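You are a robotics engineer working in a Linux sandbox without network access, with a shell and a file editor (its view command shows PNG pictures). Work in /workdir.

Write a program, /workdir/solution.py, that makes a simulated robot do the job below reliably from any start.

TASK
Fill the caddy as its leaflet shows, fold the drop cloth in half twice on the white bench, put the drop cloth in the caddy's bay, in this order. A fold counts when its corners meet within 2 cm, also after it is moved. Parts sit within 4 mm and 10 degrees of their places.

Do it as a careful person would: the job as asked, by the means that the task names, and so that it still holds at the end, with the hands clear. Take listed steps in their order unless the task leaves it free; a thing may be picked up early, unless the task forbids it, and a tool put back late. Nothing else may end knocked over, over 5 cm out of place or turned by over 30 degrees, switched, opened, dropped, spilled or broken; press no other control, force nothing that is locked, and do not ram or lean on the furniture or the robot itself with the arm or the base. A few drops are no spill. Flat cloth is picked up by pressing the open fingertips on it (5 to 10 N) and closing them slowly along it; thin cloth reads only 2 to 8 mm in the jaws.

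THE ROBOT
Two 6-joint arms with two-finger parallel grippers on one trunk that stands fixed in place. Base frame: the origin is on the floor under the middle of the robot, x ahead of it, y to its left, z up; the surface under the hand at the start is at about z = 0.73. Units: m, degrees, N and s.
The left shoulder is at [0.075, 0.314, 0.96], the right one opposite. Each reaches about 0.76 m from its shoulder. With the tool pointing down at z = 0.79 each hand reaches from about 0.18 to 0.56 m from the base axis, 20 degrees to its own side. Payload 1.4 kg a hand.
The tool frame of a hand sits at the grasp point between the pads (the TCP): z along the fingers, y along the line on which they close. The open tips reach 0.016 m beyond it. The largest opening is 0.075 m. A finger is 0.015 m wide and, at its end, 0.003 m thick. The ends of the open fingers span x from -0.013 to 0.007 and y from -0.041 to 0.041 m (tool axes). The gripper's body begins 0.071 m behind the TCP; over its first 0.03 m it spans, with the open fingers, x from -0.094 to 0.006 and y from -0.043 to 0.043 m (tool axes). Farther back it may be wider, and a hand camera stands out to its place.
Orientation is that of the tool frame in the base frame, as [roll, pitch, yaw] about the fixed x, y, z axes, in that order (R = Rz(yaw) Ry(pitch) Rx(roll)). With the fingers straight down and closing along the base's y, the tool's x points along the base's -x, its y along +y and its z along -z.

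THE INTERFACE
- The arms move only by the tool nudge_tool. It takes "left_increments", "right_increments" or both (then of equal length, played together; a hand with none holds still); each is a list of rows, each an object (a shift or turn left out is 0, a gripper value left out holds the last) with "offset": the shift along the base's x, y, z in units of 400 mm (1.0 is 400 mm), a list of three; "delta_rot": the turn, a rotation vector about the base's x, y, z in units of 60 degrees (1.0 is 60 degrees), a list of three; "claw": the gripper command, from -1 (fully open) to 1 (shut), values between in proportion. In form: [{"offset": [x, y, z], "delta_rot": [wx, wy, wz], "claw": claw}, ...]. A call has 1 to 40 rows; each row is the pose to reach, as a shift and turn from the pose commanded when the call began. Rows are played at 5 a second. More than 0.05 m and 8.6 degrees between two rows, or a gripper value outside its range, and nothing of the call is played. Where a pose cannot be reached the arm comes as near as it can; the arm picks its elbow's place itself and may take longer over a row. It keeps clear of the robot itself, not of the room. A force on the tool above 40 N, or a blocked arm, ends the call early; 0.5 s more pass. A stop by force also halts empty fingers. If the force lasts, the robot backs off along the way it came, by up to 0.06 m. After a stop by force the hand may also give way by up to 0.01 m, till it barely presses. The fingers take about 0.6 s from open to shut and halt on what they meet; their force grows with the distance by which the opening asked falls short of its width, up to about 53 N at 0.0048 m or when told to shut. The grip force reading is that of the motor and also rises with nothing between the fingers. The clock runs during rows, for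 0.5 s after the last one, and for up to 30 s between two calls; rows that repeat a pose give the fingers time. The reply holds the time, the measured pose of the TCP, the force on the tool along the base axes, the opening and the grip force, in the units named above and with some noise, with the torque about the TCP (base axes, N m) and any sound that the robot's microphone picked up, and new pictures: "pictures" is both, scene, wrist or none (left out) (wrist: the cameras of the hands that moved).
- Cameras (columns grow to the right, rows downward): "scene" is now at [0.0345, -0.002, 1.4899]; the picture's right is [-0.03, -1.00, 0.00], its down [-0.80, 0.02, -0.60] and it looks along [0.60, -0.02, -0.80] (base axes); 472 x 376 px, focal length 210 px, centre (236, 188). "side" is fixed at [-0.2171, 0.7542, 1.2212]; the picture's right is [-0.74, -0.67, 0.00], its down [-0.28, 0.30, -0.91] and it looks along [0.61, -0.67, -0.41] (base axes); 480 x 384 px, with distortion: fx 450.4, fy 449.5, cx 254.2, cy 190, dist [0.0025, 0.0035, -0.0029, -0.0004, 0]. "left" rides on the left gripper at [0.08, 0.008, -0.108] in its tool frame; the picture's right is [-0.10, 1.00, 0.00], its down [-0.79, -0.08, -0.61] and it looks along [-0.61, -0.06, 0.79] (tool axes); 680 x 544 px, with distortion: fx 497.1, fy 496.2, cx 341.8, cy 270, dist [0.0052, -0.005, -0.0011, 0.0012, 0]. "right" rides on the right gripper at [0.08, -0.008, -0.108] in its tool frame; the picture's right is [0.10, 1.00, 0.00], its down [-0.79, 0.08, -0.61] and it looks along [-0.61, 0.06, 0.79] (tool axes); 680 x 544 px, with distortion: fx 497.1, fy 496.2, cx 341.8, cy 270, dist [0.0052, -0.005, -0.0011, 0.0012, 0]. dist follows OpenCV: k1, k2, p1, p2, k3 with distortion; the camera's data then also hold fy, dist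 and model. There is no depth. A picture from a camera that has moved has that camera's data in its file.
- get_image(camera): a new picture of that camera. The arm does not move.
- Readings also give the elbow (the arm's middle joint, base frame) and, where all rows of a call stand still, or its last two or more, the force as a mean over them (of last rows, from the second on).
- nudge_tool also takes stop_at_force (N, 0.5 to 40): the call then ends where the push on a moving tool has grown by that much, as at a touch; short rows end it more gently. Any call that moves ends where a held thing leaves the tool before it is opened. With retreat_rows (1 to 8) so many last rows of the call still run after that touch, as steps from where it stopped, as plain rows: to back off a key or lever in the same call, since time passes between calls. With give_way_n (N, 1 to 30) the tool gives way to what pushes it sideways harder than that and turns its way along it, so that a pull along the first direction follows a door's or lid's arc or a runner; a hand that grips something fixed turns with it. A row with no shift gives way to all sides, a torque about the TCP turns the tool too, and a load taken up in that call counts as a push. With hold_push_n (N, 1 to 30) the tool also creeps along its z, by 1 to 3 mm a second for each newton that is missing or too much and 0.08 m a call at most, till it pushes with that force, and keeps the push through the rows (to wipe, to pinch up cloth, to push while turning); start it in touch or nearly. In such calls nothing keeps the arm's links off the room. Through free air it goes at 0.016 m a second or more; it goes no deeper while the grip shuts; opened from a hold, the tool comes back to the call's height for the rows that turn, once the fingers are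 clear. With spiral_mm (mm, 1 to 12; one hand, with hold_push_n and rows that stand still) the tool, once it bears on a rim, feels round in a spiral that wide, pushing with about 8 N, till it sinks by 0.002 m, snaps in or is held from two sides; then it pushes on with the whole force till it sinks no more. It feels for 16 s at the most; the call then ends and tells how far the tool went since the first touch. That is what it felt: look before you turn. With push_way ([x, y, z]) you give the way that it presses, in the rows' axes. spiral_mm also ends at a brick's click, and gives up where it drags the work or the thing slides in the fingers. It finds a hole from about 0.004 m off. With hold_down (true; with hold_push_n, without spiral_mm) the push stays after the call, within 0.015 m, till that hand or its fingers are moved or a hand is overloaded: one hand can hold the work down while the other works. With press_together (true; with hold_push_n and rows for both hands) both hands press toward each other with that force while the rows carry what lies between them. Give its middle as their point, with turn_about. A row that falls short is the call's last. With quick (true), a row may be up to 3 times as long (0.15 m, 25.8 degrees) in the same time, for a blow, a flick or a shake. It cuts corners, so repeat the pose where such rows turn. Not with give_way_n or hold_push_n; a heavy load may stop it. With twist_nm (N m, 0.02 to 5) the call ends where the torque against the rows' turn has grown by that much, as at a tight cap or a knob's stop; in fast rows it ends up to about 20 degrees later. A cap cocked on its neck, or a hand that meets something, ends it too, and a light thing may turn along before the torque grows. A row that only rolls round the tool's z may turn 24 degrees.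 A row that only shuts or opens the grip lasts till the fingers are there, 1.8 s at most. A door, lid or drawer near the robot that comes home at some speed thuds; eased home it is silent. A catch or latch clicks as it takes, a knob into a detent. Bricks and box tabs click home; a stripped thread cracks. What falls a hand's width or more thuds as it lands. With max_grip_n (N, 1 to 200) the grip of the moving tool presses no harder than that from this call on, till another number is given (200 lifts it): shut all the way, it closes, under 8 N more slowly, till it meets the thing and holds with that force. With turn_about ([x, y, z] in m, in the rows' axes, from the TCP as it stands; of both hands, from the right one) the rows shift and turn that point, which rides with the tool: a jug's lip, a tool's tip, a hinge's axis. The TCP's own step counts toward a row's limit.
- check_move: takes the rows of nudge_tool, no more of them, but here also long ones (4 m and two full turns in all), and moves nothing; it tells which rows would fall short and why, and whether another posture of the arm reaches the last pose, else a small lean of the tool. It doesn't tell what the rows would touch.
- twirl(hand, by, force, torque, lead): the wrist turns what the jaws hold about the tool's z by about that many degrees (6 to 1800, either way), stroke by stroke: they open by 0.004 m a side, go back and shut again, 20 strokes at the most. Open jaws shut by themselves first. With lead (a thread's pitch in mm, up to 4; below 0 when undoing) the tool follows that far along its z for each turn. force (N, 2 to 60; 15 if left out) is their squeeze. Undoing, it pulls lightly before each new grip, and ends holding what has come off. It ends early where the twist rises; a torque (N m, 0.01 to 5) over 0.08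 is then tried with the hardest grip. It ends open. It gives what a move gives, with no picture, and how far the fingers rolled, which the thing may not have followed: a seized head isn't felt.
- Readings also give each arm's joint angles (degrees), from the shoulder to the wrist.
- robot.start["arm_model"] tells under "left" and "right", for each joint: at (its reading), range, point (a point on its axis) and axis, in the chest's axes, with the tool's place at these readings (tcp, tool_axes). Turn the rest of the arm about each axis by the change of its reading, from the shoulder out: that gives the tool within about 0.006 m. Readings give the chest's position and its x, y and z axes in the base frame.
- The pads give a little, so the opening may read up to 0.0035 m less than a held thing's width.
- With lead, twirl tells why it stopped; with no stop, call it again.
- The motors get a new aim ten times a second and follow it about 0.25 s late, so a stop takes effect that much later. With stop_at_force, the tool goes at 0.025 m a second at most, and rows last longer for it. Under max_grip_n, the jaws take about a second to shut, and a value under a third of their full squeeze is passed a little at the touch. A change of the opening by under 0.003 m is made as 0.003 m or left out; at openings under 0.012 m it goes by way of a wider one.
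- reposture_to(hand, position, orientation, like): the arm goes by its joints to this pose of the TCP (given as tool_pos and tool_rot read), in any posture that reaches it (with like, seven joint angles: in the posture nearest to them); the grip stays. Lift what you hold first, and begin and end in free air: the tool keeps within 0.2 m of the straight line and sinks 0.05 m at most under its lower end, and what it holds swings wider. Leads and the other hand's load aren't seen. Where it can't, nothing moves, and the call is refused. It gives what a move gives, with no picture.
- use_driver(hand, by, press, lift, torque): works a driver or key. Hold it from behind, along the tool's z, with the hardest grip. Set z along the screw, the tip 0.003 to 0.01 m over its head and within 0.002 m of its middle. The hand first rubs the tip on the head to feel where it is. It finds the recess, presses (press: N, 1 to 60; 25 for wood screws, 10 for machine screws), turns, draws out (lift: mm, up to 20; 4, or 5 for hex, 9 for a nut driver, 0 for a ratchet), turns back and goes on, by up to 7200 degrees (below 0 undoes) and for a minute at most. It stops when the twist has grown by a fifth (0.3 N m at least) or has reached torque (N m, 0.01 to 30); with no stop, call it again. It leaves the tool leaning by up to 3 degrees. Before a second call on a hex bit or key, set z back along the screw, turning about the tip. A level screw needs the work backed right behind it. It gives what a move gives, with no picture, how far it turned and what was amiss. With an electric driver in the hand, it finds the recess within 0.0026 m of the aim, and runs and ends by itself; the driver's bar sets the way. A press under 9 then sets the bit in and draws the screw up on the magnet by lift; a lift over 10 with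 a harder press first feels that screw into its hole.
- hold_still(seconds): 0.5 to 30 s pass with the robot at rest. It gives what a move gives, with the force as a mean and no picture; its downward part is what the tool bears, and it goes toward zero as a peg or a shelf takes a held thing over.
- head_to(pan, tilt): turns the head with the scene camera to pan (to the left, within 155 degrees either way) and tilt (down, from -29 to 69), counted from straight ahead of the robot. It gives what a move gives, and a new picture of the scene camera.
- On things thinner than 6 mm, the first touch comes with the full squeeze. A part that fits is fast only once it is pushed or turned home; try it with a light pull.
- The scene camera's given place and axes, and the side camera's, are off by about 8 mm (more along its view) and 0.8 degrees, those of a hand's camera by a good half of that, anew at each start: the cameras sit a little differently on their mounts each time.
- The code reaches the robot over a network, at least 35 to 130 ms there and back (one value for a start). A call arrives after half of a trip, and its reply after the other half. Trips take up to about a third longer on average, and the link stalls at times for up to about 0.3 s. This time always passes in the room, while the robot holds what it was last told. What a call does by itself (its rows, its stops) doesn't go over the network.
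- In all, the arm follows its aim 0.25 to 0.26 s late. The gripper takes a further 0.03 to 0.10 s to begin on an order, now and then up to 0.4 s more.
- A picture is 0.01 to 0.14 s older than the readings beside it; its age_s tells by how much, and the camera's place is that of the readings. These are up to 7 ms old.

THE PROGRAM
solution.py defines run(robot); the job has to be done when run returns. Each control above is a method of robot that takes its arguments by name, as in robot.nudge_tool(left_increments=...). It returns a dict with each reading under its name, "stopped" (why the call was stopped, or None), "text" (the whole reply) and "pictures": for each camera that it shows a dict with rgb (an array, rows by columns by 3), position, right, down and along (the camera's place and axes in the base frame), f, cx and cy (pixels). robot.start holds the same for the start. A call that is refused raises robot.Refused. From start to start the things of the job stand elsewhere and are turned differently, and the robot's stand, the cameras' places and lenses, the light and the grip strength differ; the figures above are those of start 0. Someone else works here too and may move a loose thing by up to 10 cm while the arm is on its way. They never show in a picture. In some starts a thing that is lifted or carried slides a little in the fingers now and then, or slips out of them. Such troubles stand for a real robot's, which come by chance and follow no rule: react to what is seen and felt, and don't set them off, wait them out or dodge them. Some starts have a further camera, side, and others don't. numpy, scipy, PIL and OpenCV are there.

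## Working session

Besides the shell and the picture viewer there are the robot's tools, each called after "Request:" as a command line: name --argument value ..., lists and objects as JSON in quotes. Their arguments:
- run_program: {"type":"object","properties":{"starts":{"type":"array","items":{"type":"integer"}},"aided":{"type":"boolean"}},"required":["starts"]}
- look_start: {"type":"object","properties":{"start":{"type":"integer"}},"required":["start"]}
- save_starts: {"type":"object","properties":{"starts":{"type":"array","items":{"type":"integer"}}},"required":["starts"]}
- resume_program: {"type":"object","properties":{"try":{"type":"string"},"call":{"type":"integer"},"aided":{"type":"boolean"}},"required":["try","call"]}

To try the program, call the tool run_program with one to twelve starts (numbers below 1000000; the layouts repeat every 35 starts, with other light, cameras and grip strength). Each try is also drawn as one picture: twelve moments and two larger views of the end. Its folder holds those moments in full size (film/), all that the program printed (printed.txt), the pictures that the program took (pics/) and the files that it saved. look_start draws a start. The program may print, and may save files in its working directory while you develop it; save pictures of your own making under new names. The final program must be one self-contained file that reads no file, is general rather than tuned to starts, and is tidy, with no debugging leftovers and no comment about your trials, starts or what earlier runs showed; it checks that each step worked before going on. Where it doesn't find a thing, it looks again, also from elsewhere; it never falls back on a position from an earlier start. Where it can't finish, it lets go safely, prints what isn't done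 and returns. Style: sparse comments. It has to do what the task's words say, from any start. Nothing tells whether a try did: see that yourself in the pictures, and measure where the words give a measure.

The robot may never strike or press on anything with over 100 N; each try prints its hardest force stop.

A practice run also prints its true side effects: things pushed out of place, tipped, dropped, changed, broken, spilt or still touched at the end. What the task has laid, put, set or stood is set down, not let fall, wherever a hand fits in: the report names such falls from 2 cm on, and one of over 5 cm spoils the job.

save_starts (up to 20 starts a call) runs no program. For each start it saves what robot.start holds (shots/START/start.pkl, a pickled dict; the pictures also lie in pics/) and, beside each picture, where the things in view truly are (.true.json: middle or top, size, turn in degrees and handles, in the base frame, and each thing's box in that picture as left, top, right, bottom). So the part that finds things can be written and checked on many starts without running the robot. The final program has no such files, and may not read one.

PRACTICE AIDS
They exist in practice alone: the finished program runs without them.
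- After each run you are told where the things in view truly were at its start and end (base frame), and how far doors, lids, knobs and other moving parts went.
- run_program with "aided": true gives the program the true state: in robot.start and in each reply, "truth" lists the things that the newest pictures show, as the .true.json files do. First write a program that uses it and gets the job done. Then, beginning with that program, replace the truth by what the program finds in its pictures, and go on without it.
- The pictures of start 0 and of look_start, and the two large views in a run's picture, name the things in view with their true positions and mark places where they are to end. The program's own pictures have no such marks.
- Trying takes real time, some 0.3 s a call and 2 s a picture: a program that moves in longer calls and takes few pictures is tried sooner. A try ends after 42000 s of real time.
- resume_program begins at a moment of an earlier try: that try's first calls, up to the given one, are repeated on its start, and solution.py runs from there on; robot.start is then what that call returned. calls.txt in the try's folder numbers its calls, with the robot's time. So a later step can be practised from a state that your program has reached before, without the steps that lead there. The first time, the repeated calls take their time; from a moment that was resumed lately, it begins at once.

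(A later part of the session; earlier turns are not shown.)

Request:
run_program --starts '[1,3,5,13]' --aided true

```text
start 1: the program ran to its end; ended at 260 s after 177 calls; force stops 0; side effects: kit pot1 is still touched; picture: runs/014_start1/film.png
truly, at the start (base frame, m): paint caddy middle [0.388, -0.405, 0.748], turned -81.0 degrees; red paint pot middle [0.282, 0.275, 0.764], turned -7.0 degrees; yellow paint pot middle [0.55, 0.272, 0.745], turned 87.0 degrees; green paint pot middle [0.23, 0.196, 0.764], turned 110.0 degrees; blue paint pot middle [0.359, 0.35, 0.752], turned -53.0 degrees; black paint pot middle [0.302, 0.342, 0.752], turned 129.0 degrees; stencil brush middle [0.475, 0.298, 0.791], turned -90.0 degrees; stencil brush middle [0.475, 0.246, 0.791], turned -90.0 degrees; stencil brush middle [0.475, 0.194, 0.791], turned -90.0 degrees; drop cloth middle [0.395, -0.02, 0.731], its own corners [[0.195, 0.127, 0.731], [0.197, -0.168, 0.731], [0.593, -0.166, 0.731], [0.593, 0.125, 0.731]], 99% lying open; white bench top [0.495, -0.27, 0.73], turned -90.0 degrees; caddy's bay top [0.442, -0.397, 0.736], turned -81.0 degrees; brown project board middle [0.37, 0.245, 0.745], turned -90.0 degrees; paint caddy leaflet middle [0.714, -0.039, 0.863], turned -90.0 degrees
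truly, at the end (base frame, m): paint caddy middle [0.387, -0.405, 0.748], turned -81.0 degrees; red paint pot middle [0.275, -0.346, 0.764], turned -86.0 degrees; yellow paint pot middle [0.279, -0.398, 0.778], turned 145.0 degrees; green paint pot middle [0.23, 0.196, 0.764], turned 110.0 degrees; blue paint pot middle [0.359, 0.35, 0.752], turned -53.0 degrees; black paint pot middle [0.302, 0.342, 0.752], turned 129.0 degrees; stencil brush middle [0.475, 0.298, 0.791], turned -90.0 degrees; stencil brush middle [0.475, 0.246, 0.791], turned -90.0 degrees; stencil brush middle [0.475, 0.194, 0.791], turned -90.0 degrees; drop cloth middle [0.392, -0.02, 0.731], its own corners [[0.192, 0.122, 0.731], [0.197, -0.171, 0.731], [0.593, -0.164, 0.731], [0.585, 0.134, 0.731]], 100% lying open; white bench top [0.495, -0.27, 0.73], turned -90.0 degrees; caddy's bay top [0.442, -0.396, 0.736], turned -81.0 degrees
ERR
0

start 3: the program ran to its end; ended at 228 s after 99 calls; force stops 0; side effects: kit pot1 is still touched; picture: runs/014_start3/film.png
truly, at the start (base frame, m): paint caddy middle [0.483, -0.323, 0.748], turned 82.0 degrees; red paint pot middle [0.518, 0.361, 0.752], turned 51.0 degrees; yellow paint pot middle [0.646, 0.196, 0.752], turned -145.0 degrees; green paint pot middle [0.62, 0.272, 0.752], turned 55.0 degrees; blue paint pot middle [0.488, 0.179, 0.764], turned -91.0 degrees; white paint pot middle [0.393, 0.356, 0.745], turned 176.0 degrees; black paint pot middle [0.305, 0.362, 0.752], turned -56.0 degrees; stencil brush middle [0.543, 0.273, 0.791], turned -94.0 degrees; stencil brush middle [0.539, 0.221, 0.791], turned -94.0 degrees; stencil brush middle [0.535, 0.169, 0.791], turned -94.0 degrees; drop cloth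 middle [0.495, -0.02, 0.731], its own corners [[0.295, 0.127, 0.731], [0.297, -0.168, 0.731], [0.693, -0.166, 0.731], [0.693, 0.125, 0.731]], 99% lying open; white bench top [0.595, -0.27, 0.73], turned -90.0 degrees; caddy's bay top [0.428, -0.316, 0.736], turned 82.0 degrees; brown project board middle [0.434, 0.229, 0.745], turned -94.0 degrees
truly, at the end (base frame, m): paint caddy middle [0.483, -0.323, 0.748], turned 82.0 degrees; red paint pot middle [0.579, -0.414, 0.758], turned -67.0 degrees; yellow paint pot middle [0.595, -0.359, 0.794], turned 177.0 degrees; green paint pot middle [0.62, 0.272, 0.752], turned 55.0 degrees; blue paint pot middle [0.488, 0.179, 0.764], turned -91.0 degrees; white paint pot middle [0.393, 0.356, 0.745], turned 176.0 degrees; black paint pot middle [0.305, 0.362, 0.752], turned -56.0 degrees; stencil brush middle [0.543, 0.273, 0.791], turned -94.0 degrees; stencil brush middle [0.539, 0.221, 0.791], turned -94.0 degrees; stencil brush middle [0.535, 0.169, 0.791], turned -94.0 degrees; drop cloth middle [0.495, -0.02, 0.731], its own corners [[0.296, 0.127, 0.731], [0.297, -0.168, 0.731], [0.693, -0.166, 0.731], [0.693, 0.125, 0.731]], 99% lying open; white bench top [0.595, -0.27, 0.73], turned -90.0 degrees; caddy's bay top [0.428, -0.316, 0.736], turned 82.0 degrees
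ERR
1

start 5: the program ran to its end; ended at 123 s after 35 calls; force stops 0; side effects: kit pot0 is still touched; picture: runs/014_start5/film.png
truly, at the start (base frame, m): paint caddy middle [0.509, -0.343, 0.748], turned 167.0 degrees; red paint pot middle [0.387, 0.524, 0.752], turned 116.0 degrees; yellow paint pot middle [0.31, 0.499, 0.752], turned -164.0 degrees; green paint pot middle [0.612, 0.471, 0.745], turned -72.0 degrees; blue paint pot middle [0.448, 0.435, 0.764], turned 38.0 degrees; white paint pot middle [0.331, 0.28, 0.753], turned -127.0 degrees; black paint pot middle [0.325, 0.405, 0.764], turned 84.0 degrees; stencil brush middle [0.535, 0.432, 0.791], turned -87.0 degrees; stencil brush middle [0.538, 0.38, 0.791], turned -87.0 degrees; stencil brush middle [0.541, 0.328, 0.791], turned -87.0 degrees; drop cloth middle [0.445, 0.13, 0.731], its own corners [[0.245, 0.277, 0.731], [0.247, -0.018, 0.731], [0.643, -0.016, 0.731], [0.643, 0.275, 0.731]], 99% lying open; white bench top [0.545, -0.12, 0.73], turned -90.0 degrees; brown project board middle [0.433, 0.375, 0.745], turned -87.0 degrees
truly, at the end (base frame, m): paint caddy middle [0.509, -0.343, 0.748], turned 167.0 degrees; red paint pot middle [0.607, -0.256, 0.806], turned -48.0 degrees; yellow paint pot middle [0.31, 0.499, 0.752], turned -164.0 degrees; green paint pot middle [0.612, 0.471, 0.745], turned -72.0 degrees; blue paint pot middle [0.448, 0.435, 0.764], turned 38.0 degrees; white paint pot middle [0.331, 0.28, 0.753], turned -127.0 degrees; black paint pot middle [0.325, 0.405, 0.764], turned 84.0 degrees; stencil brush middle [0.535, 0.432, 0.791], turned -87.0 degrees; stencil brush middle [0.538, 0.38, 0.791], turned -87.0 degrees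; stencil brush middle [0.541, 0.328, 0.791], turned -87.0 degrees; drop cloth middle [0.443, 0.129, 0.731], its own corners [[0.245, 0.277, 0.731], [0.244, -0.017, 0.731], [0.639, -0.019, 0.731], [0.642, 0.274, 0.731]], 99% lying open; white bench top [0.545, -0.12, 0.73], turned -90.0 degrees; brown project board middle [0.433, 0.375, 0.745], turned -87.0 degrees
ERR
0

start 13: the program ran to its end; ended at 100 s after 30 calls; force stops 0; side effects: kit pot0 is still touched; picture: runs/014_start13/film.png
truly, at the start (base frame, m): paint caddy middle [0.467, -0.285, 0.748], turned -172.0 degrees; red paint pot middle [0.314, 0.478, 0.752], turned 119.0 degrees; yellow paint pot middle [0.387, 0.371, 0.764], turned -169.0 degrees; green paint pot middle [0.574, 0.453, 0.752], turned -55.0 degrees; blue paint pot middle [0.566, 0.374, 0.752], turned -176.0 degrees; white paint pot middle [0.475, 0.53, 0.752], turned -91.0 degrees; black paint pot middle [0.427, 0.317, 0.764], turned -116.0 degrees; stencil brush middle [0.486, 0.424, 0.791], turned -94.0 degrees; stencil brush middle [0.483, 0.372, 0.791], turned -94.0 degrees; stencil brush middle [0.479, 0.32, 0.791], turned -94.0 degrees; drop cloth middle [0.445, 0.13, 0.731], its own corners [[0.245, 0.277, 0.731], [0.247, -0.018, 0.731], [0.643, -0.016, 0.731], [0.643, 0.275, 0.731]], 99% lying open; white bench top [0.545, -0.12, 0.73], turned -90.0 degrees; caddy's bay top [0.474, -0.34, 0.736], turned -172.0 degrees; brown project board middle [0.378, 0.38, 0.745], turned -94.0 degrees
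truly, at the end (base frame, m): paint caddy middle [0.467, -0.285, 0.748], turned -172.0 degrees; red paint pot middle [0.528, -0.17, 0.803], turned 58.0 degrees; yellow paint pot middle [0.387, 0.371, 0.764], turned -169.0 degrees; green paint pot middle [0.574, 0.453, 0.752], turned -55.0 degrees; blue paint pot middle [0.566, 0.374, 0.752], turned -176.0 degrees; white paint pot middle [0.475, 0.53, 0.752], turned -91.0 degrees; black paint pot middle [0.427, 0.317, 0.764], turned -116.0 degrees; stencil brush middle [0.486, 0.424, 0.791], turned -94.0 degrees; stencil brush middle [0.483, 0.372, 0.791], turned -94.0 degrees; stencil brush middle [0.479, 0.32, 0.791], turned -94.0 degrees; drop cloth middle [0.445, 0.13, 0.731], its own corners [[0.245, 0.277, 0.731], [0.247, -0.018, 0.731], [0.643, -0.016, 0.731], [0.643, 0.275, 0.731]], 99% lying open; white bench top [0.545, -0.12, 0.73], turned -90.0 degrees; caddy's bay top [0.474, -0.34, 0.736], turned -172.0 degrees; paint caddy leaflet middle [0.769, 0.144, 0.863], turned -89.0 degrees; brown project board middle [0.378, 0.38, 0.745], turned -94.0 degrees
ERR
0
```

```bash
cd /workdir; cut -c1-190 runs/014_start3/log.txt | head -90; for s in 5 13; do tail -8 runs/014_start$s/log.txt | cut -c1-200; done; grep ^PR runs/014_start1/log.txt | cut -c1-90
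```

```text
state state after call 10
   notice red (array([0.5149, 0.3676, 0.751 ]), array([ 0.01, -0.02,  1.  ]), np.float64(0.3), np.float64(0.28))
   notice yellow (array([0.6411, 0.2015, 0.7512]), array([ 0.02, -0.01,  1.  ]), np.float64(0.28), np.float64(0.22))
   notice green (array([0.6163, 0.2774, 0.7511]), array([-0.01, -0.  ,  1.  ]), np.float64(0.25), np.float64(0.23))
   notice blue (array([0.4835, 0.1852, 0.7627]), array([ 0.  , -0.01,  1.  ]), np.float64(0.36), np.float64(0.36))
   notice white (array([0.3879, 0.3531, 0.7516]), array([-0.02, -0.01,  1.  ]), np.float64(0.14), np.float64(0.14))
   notice black (array([0.3012, 0.3678, 0.7497]), array([0.02, 0.  , 1.  ]), np.float64(0.28), np.float64(0.33))
MOVE red 1 left pitch 0 t 36
11 hover left p [0.5145 0.3688 0.8185] pitch 1.3 F [-9.2 -2.   0.5] w 0.0439 g 0.0 stop None
   notice red (array([0.5158, 0.3704, 0.7516]), array([-0.01, -0.  ,  1.  ]), np.float64(0.31), np.float64(0.24))
   grasp miss [ 0.2  0.6 -0.6]
17 gripped left p [0.5193 0.3697 0.7712] pitch 1.4 F [ 1.5 -0.4  0.4] w 0.0291 g 15.8 stop None
18 lifted left p [0.5199 0.371  0.7949] pitch 0.7 F [-2.5 -0.2 -1.7] w 0.0291 g 15.7 stop None
   held scores [np.float64(0.26), np.float64(0.34), np.float64(0.33)]
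   held [ 3.5  0.1 37.8] [ 0.9 -0.2] moved [-0.6  0.1 -3.7]
19 above left p [0.3805 0.0347 0.7966] pitch 1.0 F [-0.2  0.   2. ] w 0.0291 g 16.0 stop None
   held scores [np.float64(0.35), np.float64(0.35), np.float64(0.33)]
   held [ 3.5 -0.2 37.8] [0.8 0.2] moved [ 0.  -0.3  0. ]
   down [ 0.8 -0.3  2.5] [-0.004  -0.0005  1.    ]
23 left left p [0.3821 0.0392 0.8133] pitch 1.0 F [-0.4  0.2 -2.2] w 0.0447 g 0.0 stop None
   notice red (array([0.3803, 0.0393, 0.7541]), array([ 0.01, -0.01,  1.  ]), np.float64(0.35), np.float64(0.36))
MOVE red 0 right pitch 15 t 77
25 hover right p [0.3705 0.0303 0.8237] pitch 14.4 F [-4.3 -5.7 -0.6] w 0.0439 g 0.0 stop None
   notice red (array([0.3744, 0.0438, 0.752 ]), array([ 0.02, -0.02,  1.  ]), np.float64(0.38), np.float64(0.38))
   grasp miss [ 2.4 -1.  -0.6]
30 gripped right p [0.3742 0.0447 0.7759] pitch 15.5 F [4.5 3.5 0.2] w 0.0291 g 16.2 stop None
31 lifted right p [0.372  0.0418 0.7976] pitch 15.0 F [ 0.9 -1.3 -2.2] w 0.0291 g 16.4 stop None
   held scores [np.float64(0.28), np.float64(0.28), np.float64(0.29)]
   held [12.4 -0.1 41. ] [-12.2   0.2] moved [-0.3 -0.1 -3.2]
32 aim right p [ 0.5711 -0.4174  0.8217] pitch 12.3 F [10.5 -3.4  0. ] w 0.0291 g 16.4 stop None
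   held scores [np.float64(0.27), np.float64(0.27), np.float64(0.29)]
   held [12.5 -0.2 40.4] [-11.3   0.3] moved [ 0.2 -0.  -0.6]
   seat share 0.84 [3.4 0.4 2.8] OFF [-6.  -8.8] h 22.7
33 aim right p [ 0.5764 -0.4061  0.8018] pitch 10.6 F [-5.5  0.   0. ] w 0.0291 g 16.1 stop None
   held scores [np.float64(0.29), np.float64(0.35), np.float64(0.25)]
   held [15.3  0.3 39.1] [-16.1  -0.1] moved [ 2.8  0.4 -1.3]
   seat share 0.18 [3.4 0.4 2.8] OFF [-4.5  3.9] h 3.7
34 aim right p [ 0.579  -0.4084  0.801 ] pitch 15.1 F [11.1 -2.4 -2. ] w 0.0291 g 17.0 stop None
   held scores [np.float64(0.31), np.float64(0.31), np.float64(0.21)]
   held [14.8  0.1 39.2] [-15.4   0.3] moved [-0.5 -0.2  0.1]
   seat share 0.82 [ 2.7 -0.2  3.6] OFF [2.4 0.9] h 1.7
35 aim right p [ 0.5788 -0.4082  0.801 ] pitch 15.0 F [ 2.3 -0.6 -2.2] w 0.0291 g 16.6 stop None
   held scores [np.float64(0.3), np.float64(0.29), np.float64(0.3)]
   held [14.9  0.1 39.2] [-15.7   0.3] moved [ 0.1 -0.   0. ]
   seat share 0.83 [ 2.3 -0.1  3.5] OFF [2.5 1.2] h 1.8
36 aim right p [ 0.5767 -0.4086  0.8011] pitch 14.8 F [12.  -1.9 -1.2] w 0.0291 g 15.8 stop None
   held scores [np.float64(0.33), np.float64(0.33), np.float64(0.21)]
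   held [14.8  0.  39.2] [-15.4   0.4] moved [-0.1 -0.  -0. ]
   seat share 0.83 [ 2.5 -1.3  3.8] OFF [0.1 2. ] h 1.7
37 aim right p [ 0.5761 -0.4088  0.8008] pitch 14.9 F [ 1.2 -0.6 -2.2] w 0.0291 g 16.3 stop None
   held scores [np.float64(0.33), np.float64(0.33), np.float64(0.25)]
   held [15.1  0.1 39. ] [-15.7   0.1] moved [ 0.3  0.1 -0.1]
   seat share 0.84 [ 2.  -1.8  3.5] OFF [-0.2  2.5] h 1.7
38 aim right p [ 0.576  -0.4097  0.801 ] pitch 15.0 F [-0.6 -0.1 -2.7] w 0.0291 g 16.0 stop None
   held scores [np.float64(0.32), np.float64(0.32), np.float64(0.21)]
   held [14.8  0.  39.3] [-15.6   0.4] moved [-0.3 -0.1  0.3]
   seat share 0.83 [ 1.8 -2.7  3.5] OFF [0.2 2.2] h 1.7
39 aim right p [ 0.5803 -0.4112  0.8181] pitch 16.1 F [-0.7  0.6 -2.6] w 0.0291 g 16.4 stop None
   held scores [np.float64(0.27), np.float64(0.28), np.float64(0.28)]
   held [12.5  0.  40.3] [-11.2   0. ] moved [-2.3 -0.   1. ]
   seat share 0.83 [ 1.7 -2.4  3.9] OFF [ 7.7 -0. ] h 18.1
40 aim right p [ 0.5806 -0.4125  0.8049] pitch 11.8 F [-7.2  2.3  1.3] w 0.0291 g 16.3 stop None
   held scores [np.float64(0.27), np.float64(0.27), np.float64(0.27)]
   held [14.7  0.  39.2] [-15.4   0.3] moved [ 2.2 -0.  -1.1]
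   seat share 0.06 [ 1.7 -2.4  3.9] OFF [ 2.7 -0.6] h 5.6
41 aim right p [ 0.5721 -0.4113  0.798 ] pitch 13.6 F [11.  -1.8 -2.7] w 0.0291 g 16.4 stop None
   held scores [np.float64(0.35), np.float64(0.35), np.float64(0.27)]
   held [14.9  0.1 38.7] [-15.6   0.2] moved [ 0.2  0.1 -0.5]
   seat share 0.81 [ 1.8 -2.   3.2] OFF [-4.8  0.3] h -0.4
42 aim right p [ 0.5736 -0.411   0.7977] pitch 14.4 F [ 6.  -1.2 -1.9] w 0.0291 g 16.9 stop None
   held scores [np.float64(0.35), np.float64(0.35), np.float64(0.32)]
   held [14.1 -0.2 39.4] [-14.9   0.9] moved [-0.8 -0.3  0.6]
   seat share 0.81 [ 2.3 -1.4  3.6] OFF [-2.2 -0.5] h -1.6
43 aim right p [ 0.5759 -0.4106  0.8019] pitch 14.3 F [-4.1  1.2  0.5] w 0.0291 g 16.7 stop None
   held scores [np.float64(0.28), np.float64(0.29), np.float64(0.3)]
   held [12.4 -0.3 40. ] [-11.6   1. ] moved [-1.7 -0.1  0.6]
   seat share 0.81 [ 1.4 -2.2  1.8] OFF [2.5 0.8] h 4.4
44 aim right p [ 0.5737 -0.411   0.7996] pitch 10.3 F [-9.1  3.3 -0.5] w 0.0291 g 16.7 stop None
   held scores [np.float64(0.32), np.float64(0.35), np.float64(0.27)]
   held [14.4 -0.5 38.7] [-14.8   1.3] moved [ 2.  -0.2 -1.3]
   seat share 0.21 [ 1.4 -2.2  1.8] OFF [-4.9  1.1] h 3.1
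45 aim right p [ 0.5769 -0.4126  0.8004] pitch 14.6 F [12.1 -1.5 -0.6] w 0.0291 g 16.5 stop None
   held scores [np.float64(0.28), np.float64(0.28), np.float64(0.27)]
   held [14.1 -0.6 38.9] [-14.7   1.4] moved [-0.3 -0.1  0.2]
   seat share 0.82 [ 2.1 -2.5  4. ] OFF [ 1.1 -0.9] h 1.3
46 aim right p [ 0.5763 -0.4108  0.7978] pitch 14.4 F [ 1.6 -0.2  1.1] w 0.0291 g 16.2 stop None
   held scores [np.float64(0.34), np.float64(0.34), np.float64(0.25)]
   held [16.9 -0.5 37. ] [-18.3   0.9] moved [ 2.8  0.1 -1.9]
   seat share 0.82 [ 2.3 -0.7  1.9] OFF [-3.   0.1] h 1.9
47 aim right p [ 0.5773 -0.4117  0.8008] pitch 17.8 F [11.  -3.1 -1.2] w 0.0291 g 16.4 stop None
  File "solution.py", line 165, in line
    return self.checked(np.vstack(path))
           ~~~~~~~~~~~~^^^^^^^^^^^^^^^^^
  File "solution.py", line 174, in checked
    raise Trouble(f'the {self.name} hand cannot reach')
<run_path>.Trouble: the right hand cannot reach

real 336 sim 122.8 done set()
  File "solution.py", line 165, in line
    return self.checked(np.vstack(path))
           ~~~~~~~~~~~~^^^^^^^^^^^^^^^^^
  File "solution.py", line 174, in checked
    raise Trouble(f'the {self.name} hand cannot reach')
<run_path>.Trouble: the right hand cannot reach

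real 258 sim 100.3 done set()
PR 0.75 0 -30 0.145 row 2: the arm would meet the robot's body; short by 0.005 m and 0.0 d
PR 0.75 0 -40 0.135 row 2: the arm would meet the robot's body; short by 0.005 m and 0.0 d
PR 0.75 0 -50 0.122 row 2: the arm would meet the robot's body; short by 0.004 m and 0.0 d
PR 0.75 0 -60 0.103 
PR 0.75 40 -40 0.18 row 2: the arm would meet the robot's body; short by 0.006 m and 0.0 d
PR 0.75 40 -55 0.162 row 2: the arm would meet the robot's body; short by 0.006 m and 0.0 
PR 0.75 70 -45 0.21 row 2: the arm would meet the robot's body; short by 0.003 m and 0.0 d
PR 0.775 0 -30 0.16 row 2: the arm would meet the robot's body; short by 0.005 m and 0.0 d
PR 0.775 0 -40 0.158 row 2: the arm would meet the robot's body; short by 0.005 m and 0.0 
PR 0.775 0 -50 0.153 row 2: the arm would meet the robot's body; short by 0.003 m and 0.0 
PR 0.775 0 -60 0.148 2 (row 1: joint 4 at its end (1 is at the shoulder); short by 0.06 m 
PR 0.775 40 -40 0.188 row 2: the arm would meet the robot's body; short by 0.005 m and 0.0
PR 0.775 40 -55 0.182 row 2: the arm would meet the robot's body; short by 0.005 m and 0.0
PR 0.775 70 -45 0.21 row 2: the arm would meet the robot's body; short by 0.005 m and 0.0 
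```

```bash
cd /workdir && ls && wc -l src/*.py dev/*.py
```

```text
__pycache__
dev
exp
mk.sh
pics
runs
shots
solution.py
src
start0
states
tile.py
v
   112 src/a_base.py
   193 src/b_arm.py
   194 src/c_view.py
   189 src/d_marks.py
   163 src/e_world.py
   123 src/f_hands.py
   225 src/g_parts.py
    93 src/h_grasp.py
   172 src/i_fill.py
    53 src/p_cloth.py
     6 dev/dry.py
    37 dev/dry_fill.py
    22 dev/fake.py
    21 dev/grid.py
    14 dev/hang.py
    65 dev/lib.py
    10 dev/mkstates.py
    60 dev/rec.py
    20 dev/sheet.py
     9 dev/show_sv.py
    25 dev/t_cal.py
     8 dev/t_find.py
    29 dev/t_plan.py
    15 dev/t_sv.py
     6 dev/x1.py
    56 dev/x2.py
    78 dev/x3.py
   100 dev/x4.py
    21 dev/x5.py
   122 dev/x6.py
   134 dev/x7.py
   116 dev/x8.py
   126 dev/x9.py
    23 dev/y1.py
  2640 total
```

```bash
cd /workdir && cat src/a_base.py src/b_arm.py
```

```text
"""Fill the paint caddy, fold the drop cloth twice and lay it in the caddy's bay."""
from copy import copy
from functools import cache, reduce

import cv2
import numpy as np
from numpy import cos, pi, radians, sin
from numpy.linalg import norm
from scipy import ndimage
from scipy.optimize import least_squares
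from scipy.spatial.transform import Rotation

BENCH = 0.73
EAST, NORTH, UP = np.eye(3)
OPEN = 0.075


class Trouble(Exception):
    """A step could not be done."""


class Dropped(Trouble):
    """What the hand held is gone."""


# ---------------------------------------------------------------- geometry

def turn(vector):
    return Rotation.from_rotvec(vector).as_matrix()


def turn_of(matrix):
    return Rotation.from_matrix(matrix).as_rotvec()


def about(axis, angle):
    angle = np.asarray(angle)[..., None, None]
    cross = np.cross(np.eye(3), axis)
    return np.eye(3) + sin(angle) * cross + (1 - cos(angle)) * (cross @ cross)


def unit(v):
    return v / np.maximum(norm(v, axis=-1, keepdims=True), 1e-12)


def level(angle):
    """Horizontal unit vectors."""
    return np.stack([cos(angle), sin(angle), np.zeros_like(angle)], -1)


def bearing(v):
    return np.arctan2(v[..., 1], v[..., 0])


def wrap(angle):
    return (angle + pi) % (2 * pi) - pi


def at_height(point, z):
    return np.array([point[0], point[1], z])


def frame_along(axis, side):
    x = unit(np.cross(side, axis))
    return np.c_[x, np.cross(axis, x), axis]


def hand_frame(heading, pitch):
    """Fingers down, then leaning forward by pitch towards heading."""
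    return about(UP, heading) @ about(NORTH, pi - pitch)


# -------------------------------------------------------------- kinematics

SHOULDER, UPPER_ARM, FOREARM, WRIST = np.array([[0.02, 0, 0.96], [0, 0, 0.264], [0.245, 0, 0.06], [0.074, 0, 0]])
TOOL_OFFSET = np.array([0.044, 0, 0.1663])
TOOL_AT_ZERO = about(NORTH, pi / 2)
JOINT_LOW = radians([-140, -88, -72, -88, -88, -118])
JOINT_HIGH = radians([140, 118, 85, 88, 88, 118])


def forward(base, q):
    """TCP, tool axes, and a point and an axis for each joint; for one or many postures."""
    q = np.moveaxis(q, -1, 0)
    swing = about(UP, q[0])
    upper, fore, wrist = (swing @ about(NORTH, angle) for angle in np.cumsum(q[1:4], 0))
    R = wrist @ about(UP, q[4]) @ about(EAST, q[5]) @ TOOL_AT_ZERO
    zero = np.zeros_like(R[..., 0])
    points = base + np.cumsum([zero, swing @ SHOULDER, upper @ UPPER_ARM, fore @ FOREARM, wrist @ WRIST, zero], 0)
    axes = np.array([swing[..., 2], swing[..., 1], swing[..., 1], swing[..., 1], wrist[..., 2], R[..., 2]])
    return points[5] + R @ TOOL_OFFSET, R, points, axes


def inverse(base, p, R):
    """Joint angles for one or many tool poses; the elbow bends past its limit where the arm is too short."""
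    centre = p - R @ TOOL_OFFSET - base
    swing = bearing(centre)
    M = about(UP, -swing) @ R @ TOOL_AT_ZERO.T
    dip = np.arctan2(-M[..., 2, 0], M[..., 0, 0])
    r = np.hypot(centre[..., 0], centre[..., 1]) - SHOULDER[0] - WRIST[0] * cos(dip)
    z = centre[..., 2] - SHOULDER[2] + WRIST[0] * sin(dip)
    upper, fore = norm(UPPER_ARM), norm(FOREARM)
    stretch = (r * r + z * z - upper ** 2 - fore ** 2) / (2 * upper * fore)
    bend = np.arccos(np.clip(stretch, -1, 1)) - np.sqrt(np.maximum(stretch - 1, 0))
    lift = np.arctan2(r, z) - np.arctan2(fore * sin(bend), upper + fore * cos(bend))
    elbow = bend - np.arctan2(FOREARM[0], FOREARM[2])
    return np.stack([swing, lift, elbow, dip - lift - elbow, np.arcsin(np.clip(M[..., 1, 0], -1, 1)),
                     np.arctan2(-M[..., 1, 2], M[..., 1, 1])], -1)


def margins(q):
    return np.minimum(q - JOINT_LOW, JOINT_HIGH - q)


class Arm:
    """One arm: its calibration, and commands that lead each joint by its friction lag."""

    def __init__(self, name, start):
        self.name = name
        self.side = 1 if name == 'left' else -1
        self.base = np.array([0.06, 0.3 * self.side, 0])
        self.offsets, self.shift = np.zeros(6), np.zeros(3)
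        self.read(start)
        self.aim = self.q.copy()
        self.opening = OPEN
        self.lag = np.stack([np.zeros(6), radians([0.25, 1.1, 0.8, 0.6, 0.7, 0.7])], 1)
        self.lag_cov = np.tile(np.diag(radians([0.3, 0.25]) ** 2), (6, 1, 1))
        camera = start['pictures'][name]
        p, R = forward(self.base, self.q)[:2]
        self.eye = R.T @ (camera['position'] - p), R.T @ camera_axes(camera)

    def read(self, reply):
        R = Rotation.from_euler('xyz', reply[self.name + '_tool_rot'], degrees=True).as_matrix()
        self.q = inverse(self.base, np.array(reply[self.name + '_tool_pos']), R)
        self.width = reply[self.name + '_width']
        self.force = np.array(reply[self.name + '_contact_force'])

    def pose(self, q=None):
        p, R = forward(self.base, (self.q if q is None else q) + self.offsets)[:2]
        return p + self.shift, R

    def joints(self, p, R):
        return inverse(self.base, p - self.shift, R) - self.offsets

    def slack(self, p, R):
        """How far the joints stay from their limits, in radians; negative out of reach."""
        return margins(self.joints(p, R)).min(-1)

    def raised(self, p, R, z):
        """The pose lifted to at least that height, and drawn in as far as the reach demands."""
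        if z <= p[2]:
            return p, R
        points = at_height(p, z) - np.outer(np.arange(0, 0.15, 0.005), level(bearing(p - self.base)))
        return points[np.argmax(self.slack(points, R) > 0.03)], R

    def line(self, poses, start=None):
        """Joint path along straight lines through the poses."""
        q = self.q if start is None else start
        path, (p0, R0) = [q[None]], self.pose(q)
        for p, R in poses:
            w = turn_of(R @ R0.T)
            t = np.linspace(0, 1, 2 + int(max(norm(p - p0) / 0.01, norm(w) / 0.04)))[1:, None]
            path.append(self.joints(p0 + t * (p - p0), turn(t * w) @ R0))
            p0, R0 = p, R
        return self.checked(np.vstack(path))

    def arc(self, pose, start=None):
        """Joint path that turns all joints evenly."""
        q, goal = self.q if start is None else start, self.joints(*pose)
        return self.checked(np.linspace(q, goal, 2 + int(np.abs(goal - q).max() / 0.03)))

    def checked(self, path):
        if margins(path[1:]).min() < -0.07:
            raise Trouble(f'the {self.name} hand cannot reach')
        return path

    def effort(self, path):
        """Progress along a joint path, in rows at full speed."""
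        p, R = forward(self.base, path)[:2]
        shifts, turns = norm(np.diff(p, axis=0), axis=1), norm(turn_of(R[1:] @ R[:-1].mT), axis=1)
        return np.r_[0, np.cumsum(np.maximum(shifts / 0.04, turns / 0.125) + 1e-6)]

    def lead(self, path):
        """Commands that drag the joints along the path."""
        middle, half = self.lag.T
        aims, aim, q = [], self.aim, self.q
        for goal in path:
            moving = np.abs(goal - q) > 0.08 * half + radians(0.02)
            aim = np.where(moving, goal + middle + half * np.sign(goal - q), aim)
            q = np.where(moving, goal, q)
            aims.append(np.clip(aim, JOINT_LOW, JOINT_HIGH))
        return aims

    def learn(self, before, aims):
        """Update each joint's dead band from the lag that is left after a free move."""
        middle, half = self.lag.T
        q, way = before, np.zeros(6)
        for aim in aims:
            dragged = np.clip(q, aim - middle - half, aim - middle + half)
            way = np.where(np.abs(dragged - q) > 1e-4, np.sign(dragged - q), way)
            q = dragged
        for j in np.flatnonzero(way):
            h = np.array([1, way[j]])
            travel = min(np.abs(self.q - before).max(), 0.5)
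            cov = self.lag_cov[j] + np.diag(radians([0.3, 0.15]) ** 2) * (travel + 0.02)
            gain = cov @ h / (h @ cov @ h + radians(0.15) ** 2)
            self.lag[j] += gain * (self.aim[j] - self.q[j] - h @ self.lag[j])
            self.lag_cov[j] = cov - np.outer(gain, h @ cov)
        self.lag[:, 1] = np.clip(self.lag[:, 1], radians(0.1), radians(2))
        self.lag[:, 0] = np.clip(self.lag[:, 0], *(self.aim - self.q + np.outer([-1.2, 1.2], self.lag[:, 1])))

    def forget_aim(self):
        """The robot has reset its command to about where the arm is."""
        self.aim = self.q.copy()
        self.lag[:, 0] = 0
        self.lag_cov[:] = np.diag(radians([0.6, 0.1]) ** 2)


def camera_axes(picture):
    u, _, vt = np.linalg.svd(np.c_[picture['right'], picture['down'], picture['along']])
    return u @ vt


class Body:
    """Plays joint paths on the robot."""

    def __init__(self, robot):
        self.robot = robot
        self.left, self.right = self.arms = Arm('left', robot.start), Arm('right', robot.start)
        self.reply = robot.start

    def call(self, control, **arguments):
        self.reply = getattr(self.robot, control)(**arguments)
        for arm in self.arms:
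            arm.read(self.reply)
        return self.reply

    def send(self, aims, openings=None, **options):
        """One call through the commanded joint angles; steps that are too long are split."""
        poses = {arm: [forward(arm.base, q)[:2] for q in [arm.aim, *aims[arm]]] for arm in aims}
        count = len(next(iter(aims.values())))
        widths = {arm: np.r_[arm.opening, np.broadcast_to((openings or {}).get(arm, arm.opening), count)] for arm in aims}
        rows = {arm: [] for arm in aims}
        for i in range(count):
            steps = {arm: (way[i + 1][0] - way[i][0], turn_of(way[i + 1][1] @ way[i][1].T)) for arm, way in poses.items()}
            parts = 1 + int(max(max(norm(d) / 0.049, norm(w) / 0.147) for d, w in steps.values()))
            for arm, (d, w) in steps.items():
                p, R = poses[arm][i]
                rows[arm] += [(p + t * d, turn(t * w) @ R, widths[arm][i + 1]) for t in np.arange(1, parts + 1) / parts]
        origin = {arm: poses[arm][0] for arm in aims}
        total = len(next(iter(rows.values())))
        for first in range(0, total, 40):
            arguments = dict(options)
            if first + 40 < total:
                arguments.pop('pictures', None)
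            for arm in aims:
                p0, R0 = origin[arm]
                arguments[arm.name + '_increments'] = [
                    {'offset': ((p - p0) / 0.4).tolist(), 'delta_rot': (turn_of(R @ R0.T) * 3 / pi).tolist(),
                     'claw': float(np.clip(1 - 2 * width / OPEN, -1, 1))} for p, R, width in rows[arm][first:first + 40]]
                origin[arm] = rows[arm][first:first + 40][-1][:2]
            reply = self.call('nudge_tool', **arguments)
            short = [arm for arm in aims if reply['stopped'] or f'{arm.name} hand out of reach' in reply['text']]
            for arm in aims:
                arm.aim, arm.opening = aims[arm][-1], widths[arm][-1]
            for arm in short:
                arm.forget_aim()
            if short:
                return False
        return True

    def move(self, paths, speed=1.0, openings=None, free=True, rest=0, **options):
        """Run joint paths together, easing in and out. False if the robot stopped short."""
        efforts = {arm: arm.effort(path) for arm, path in paths.items()}
        length = max(effort[-1] for effort in efforts.values()) / speed
        pace = [1.0]
        while sum(pace) < length:
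            i = np.arange(len(pace) + 1)
            pace = np.minimum(1, np.minimum(0.5 * (i + 1), 0.25 * 2.0 ** i[::-1]))
        t = np.r_[np.cumsum(pace) / sum(pace), np.ones(rest)]
        before = {arm: arm.q for arm in paths}
        aims = {arm: arm.lead(np.stack([np.interp(t * efforts[arm][-1], efforts[arm], joint) for joint in path.T], 1))
                for arm, path in paths.items()}
        done = self.send(aims, openings, **options)
        if done and free:
            for arm in paths:
                arm.learn(before[arm], aims[arm])
        return done

    def reach(self, goals, within=0.002, tries=3, speed=0.5, **options):
        """Straight to the goal poses, then correct what is left."""
        for _ in range(tries):
            if not self.move({arm: arm.line([pose]) for arm, pose in goals.items()}, speed, **options):
                return False
            goals = {arm: (p, R) for arm, (p, R) in goals.items()
                     if norm(arm.pose()[0] - p) > within or norm(turn_of(arm.pose()[1] @ R.T)) > 10 * within}
            if not goals:
                break
        return True

    def grip(self, openings, rows=1, **options):
        """Change the openings evenly over some rows while the arms stand still."""
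        ramps = {arm: np.linspace(min(arm.opening, arm.width) if width < arm.width else arm.width, width, rows + 1)[1:]
                 for arm, width in openings.items()}
        return self.send({arm: [arm.aim] * rows for arm in openings}, ramps, **options)
```

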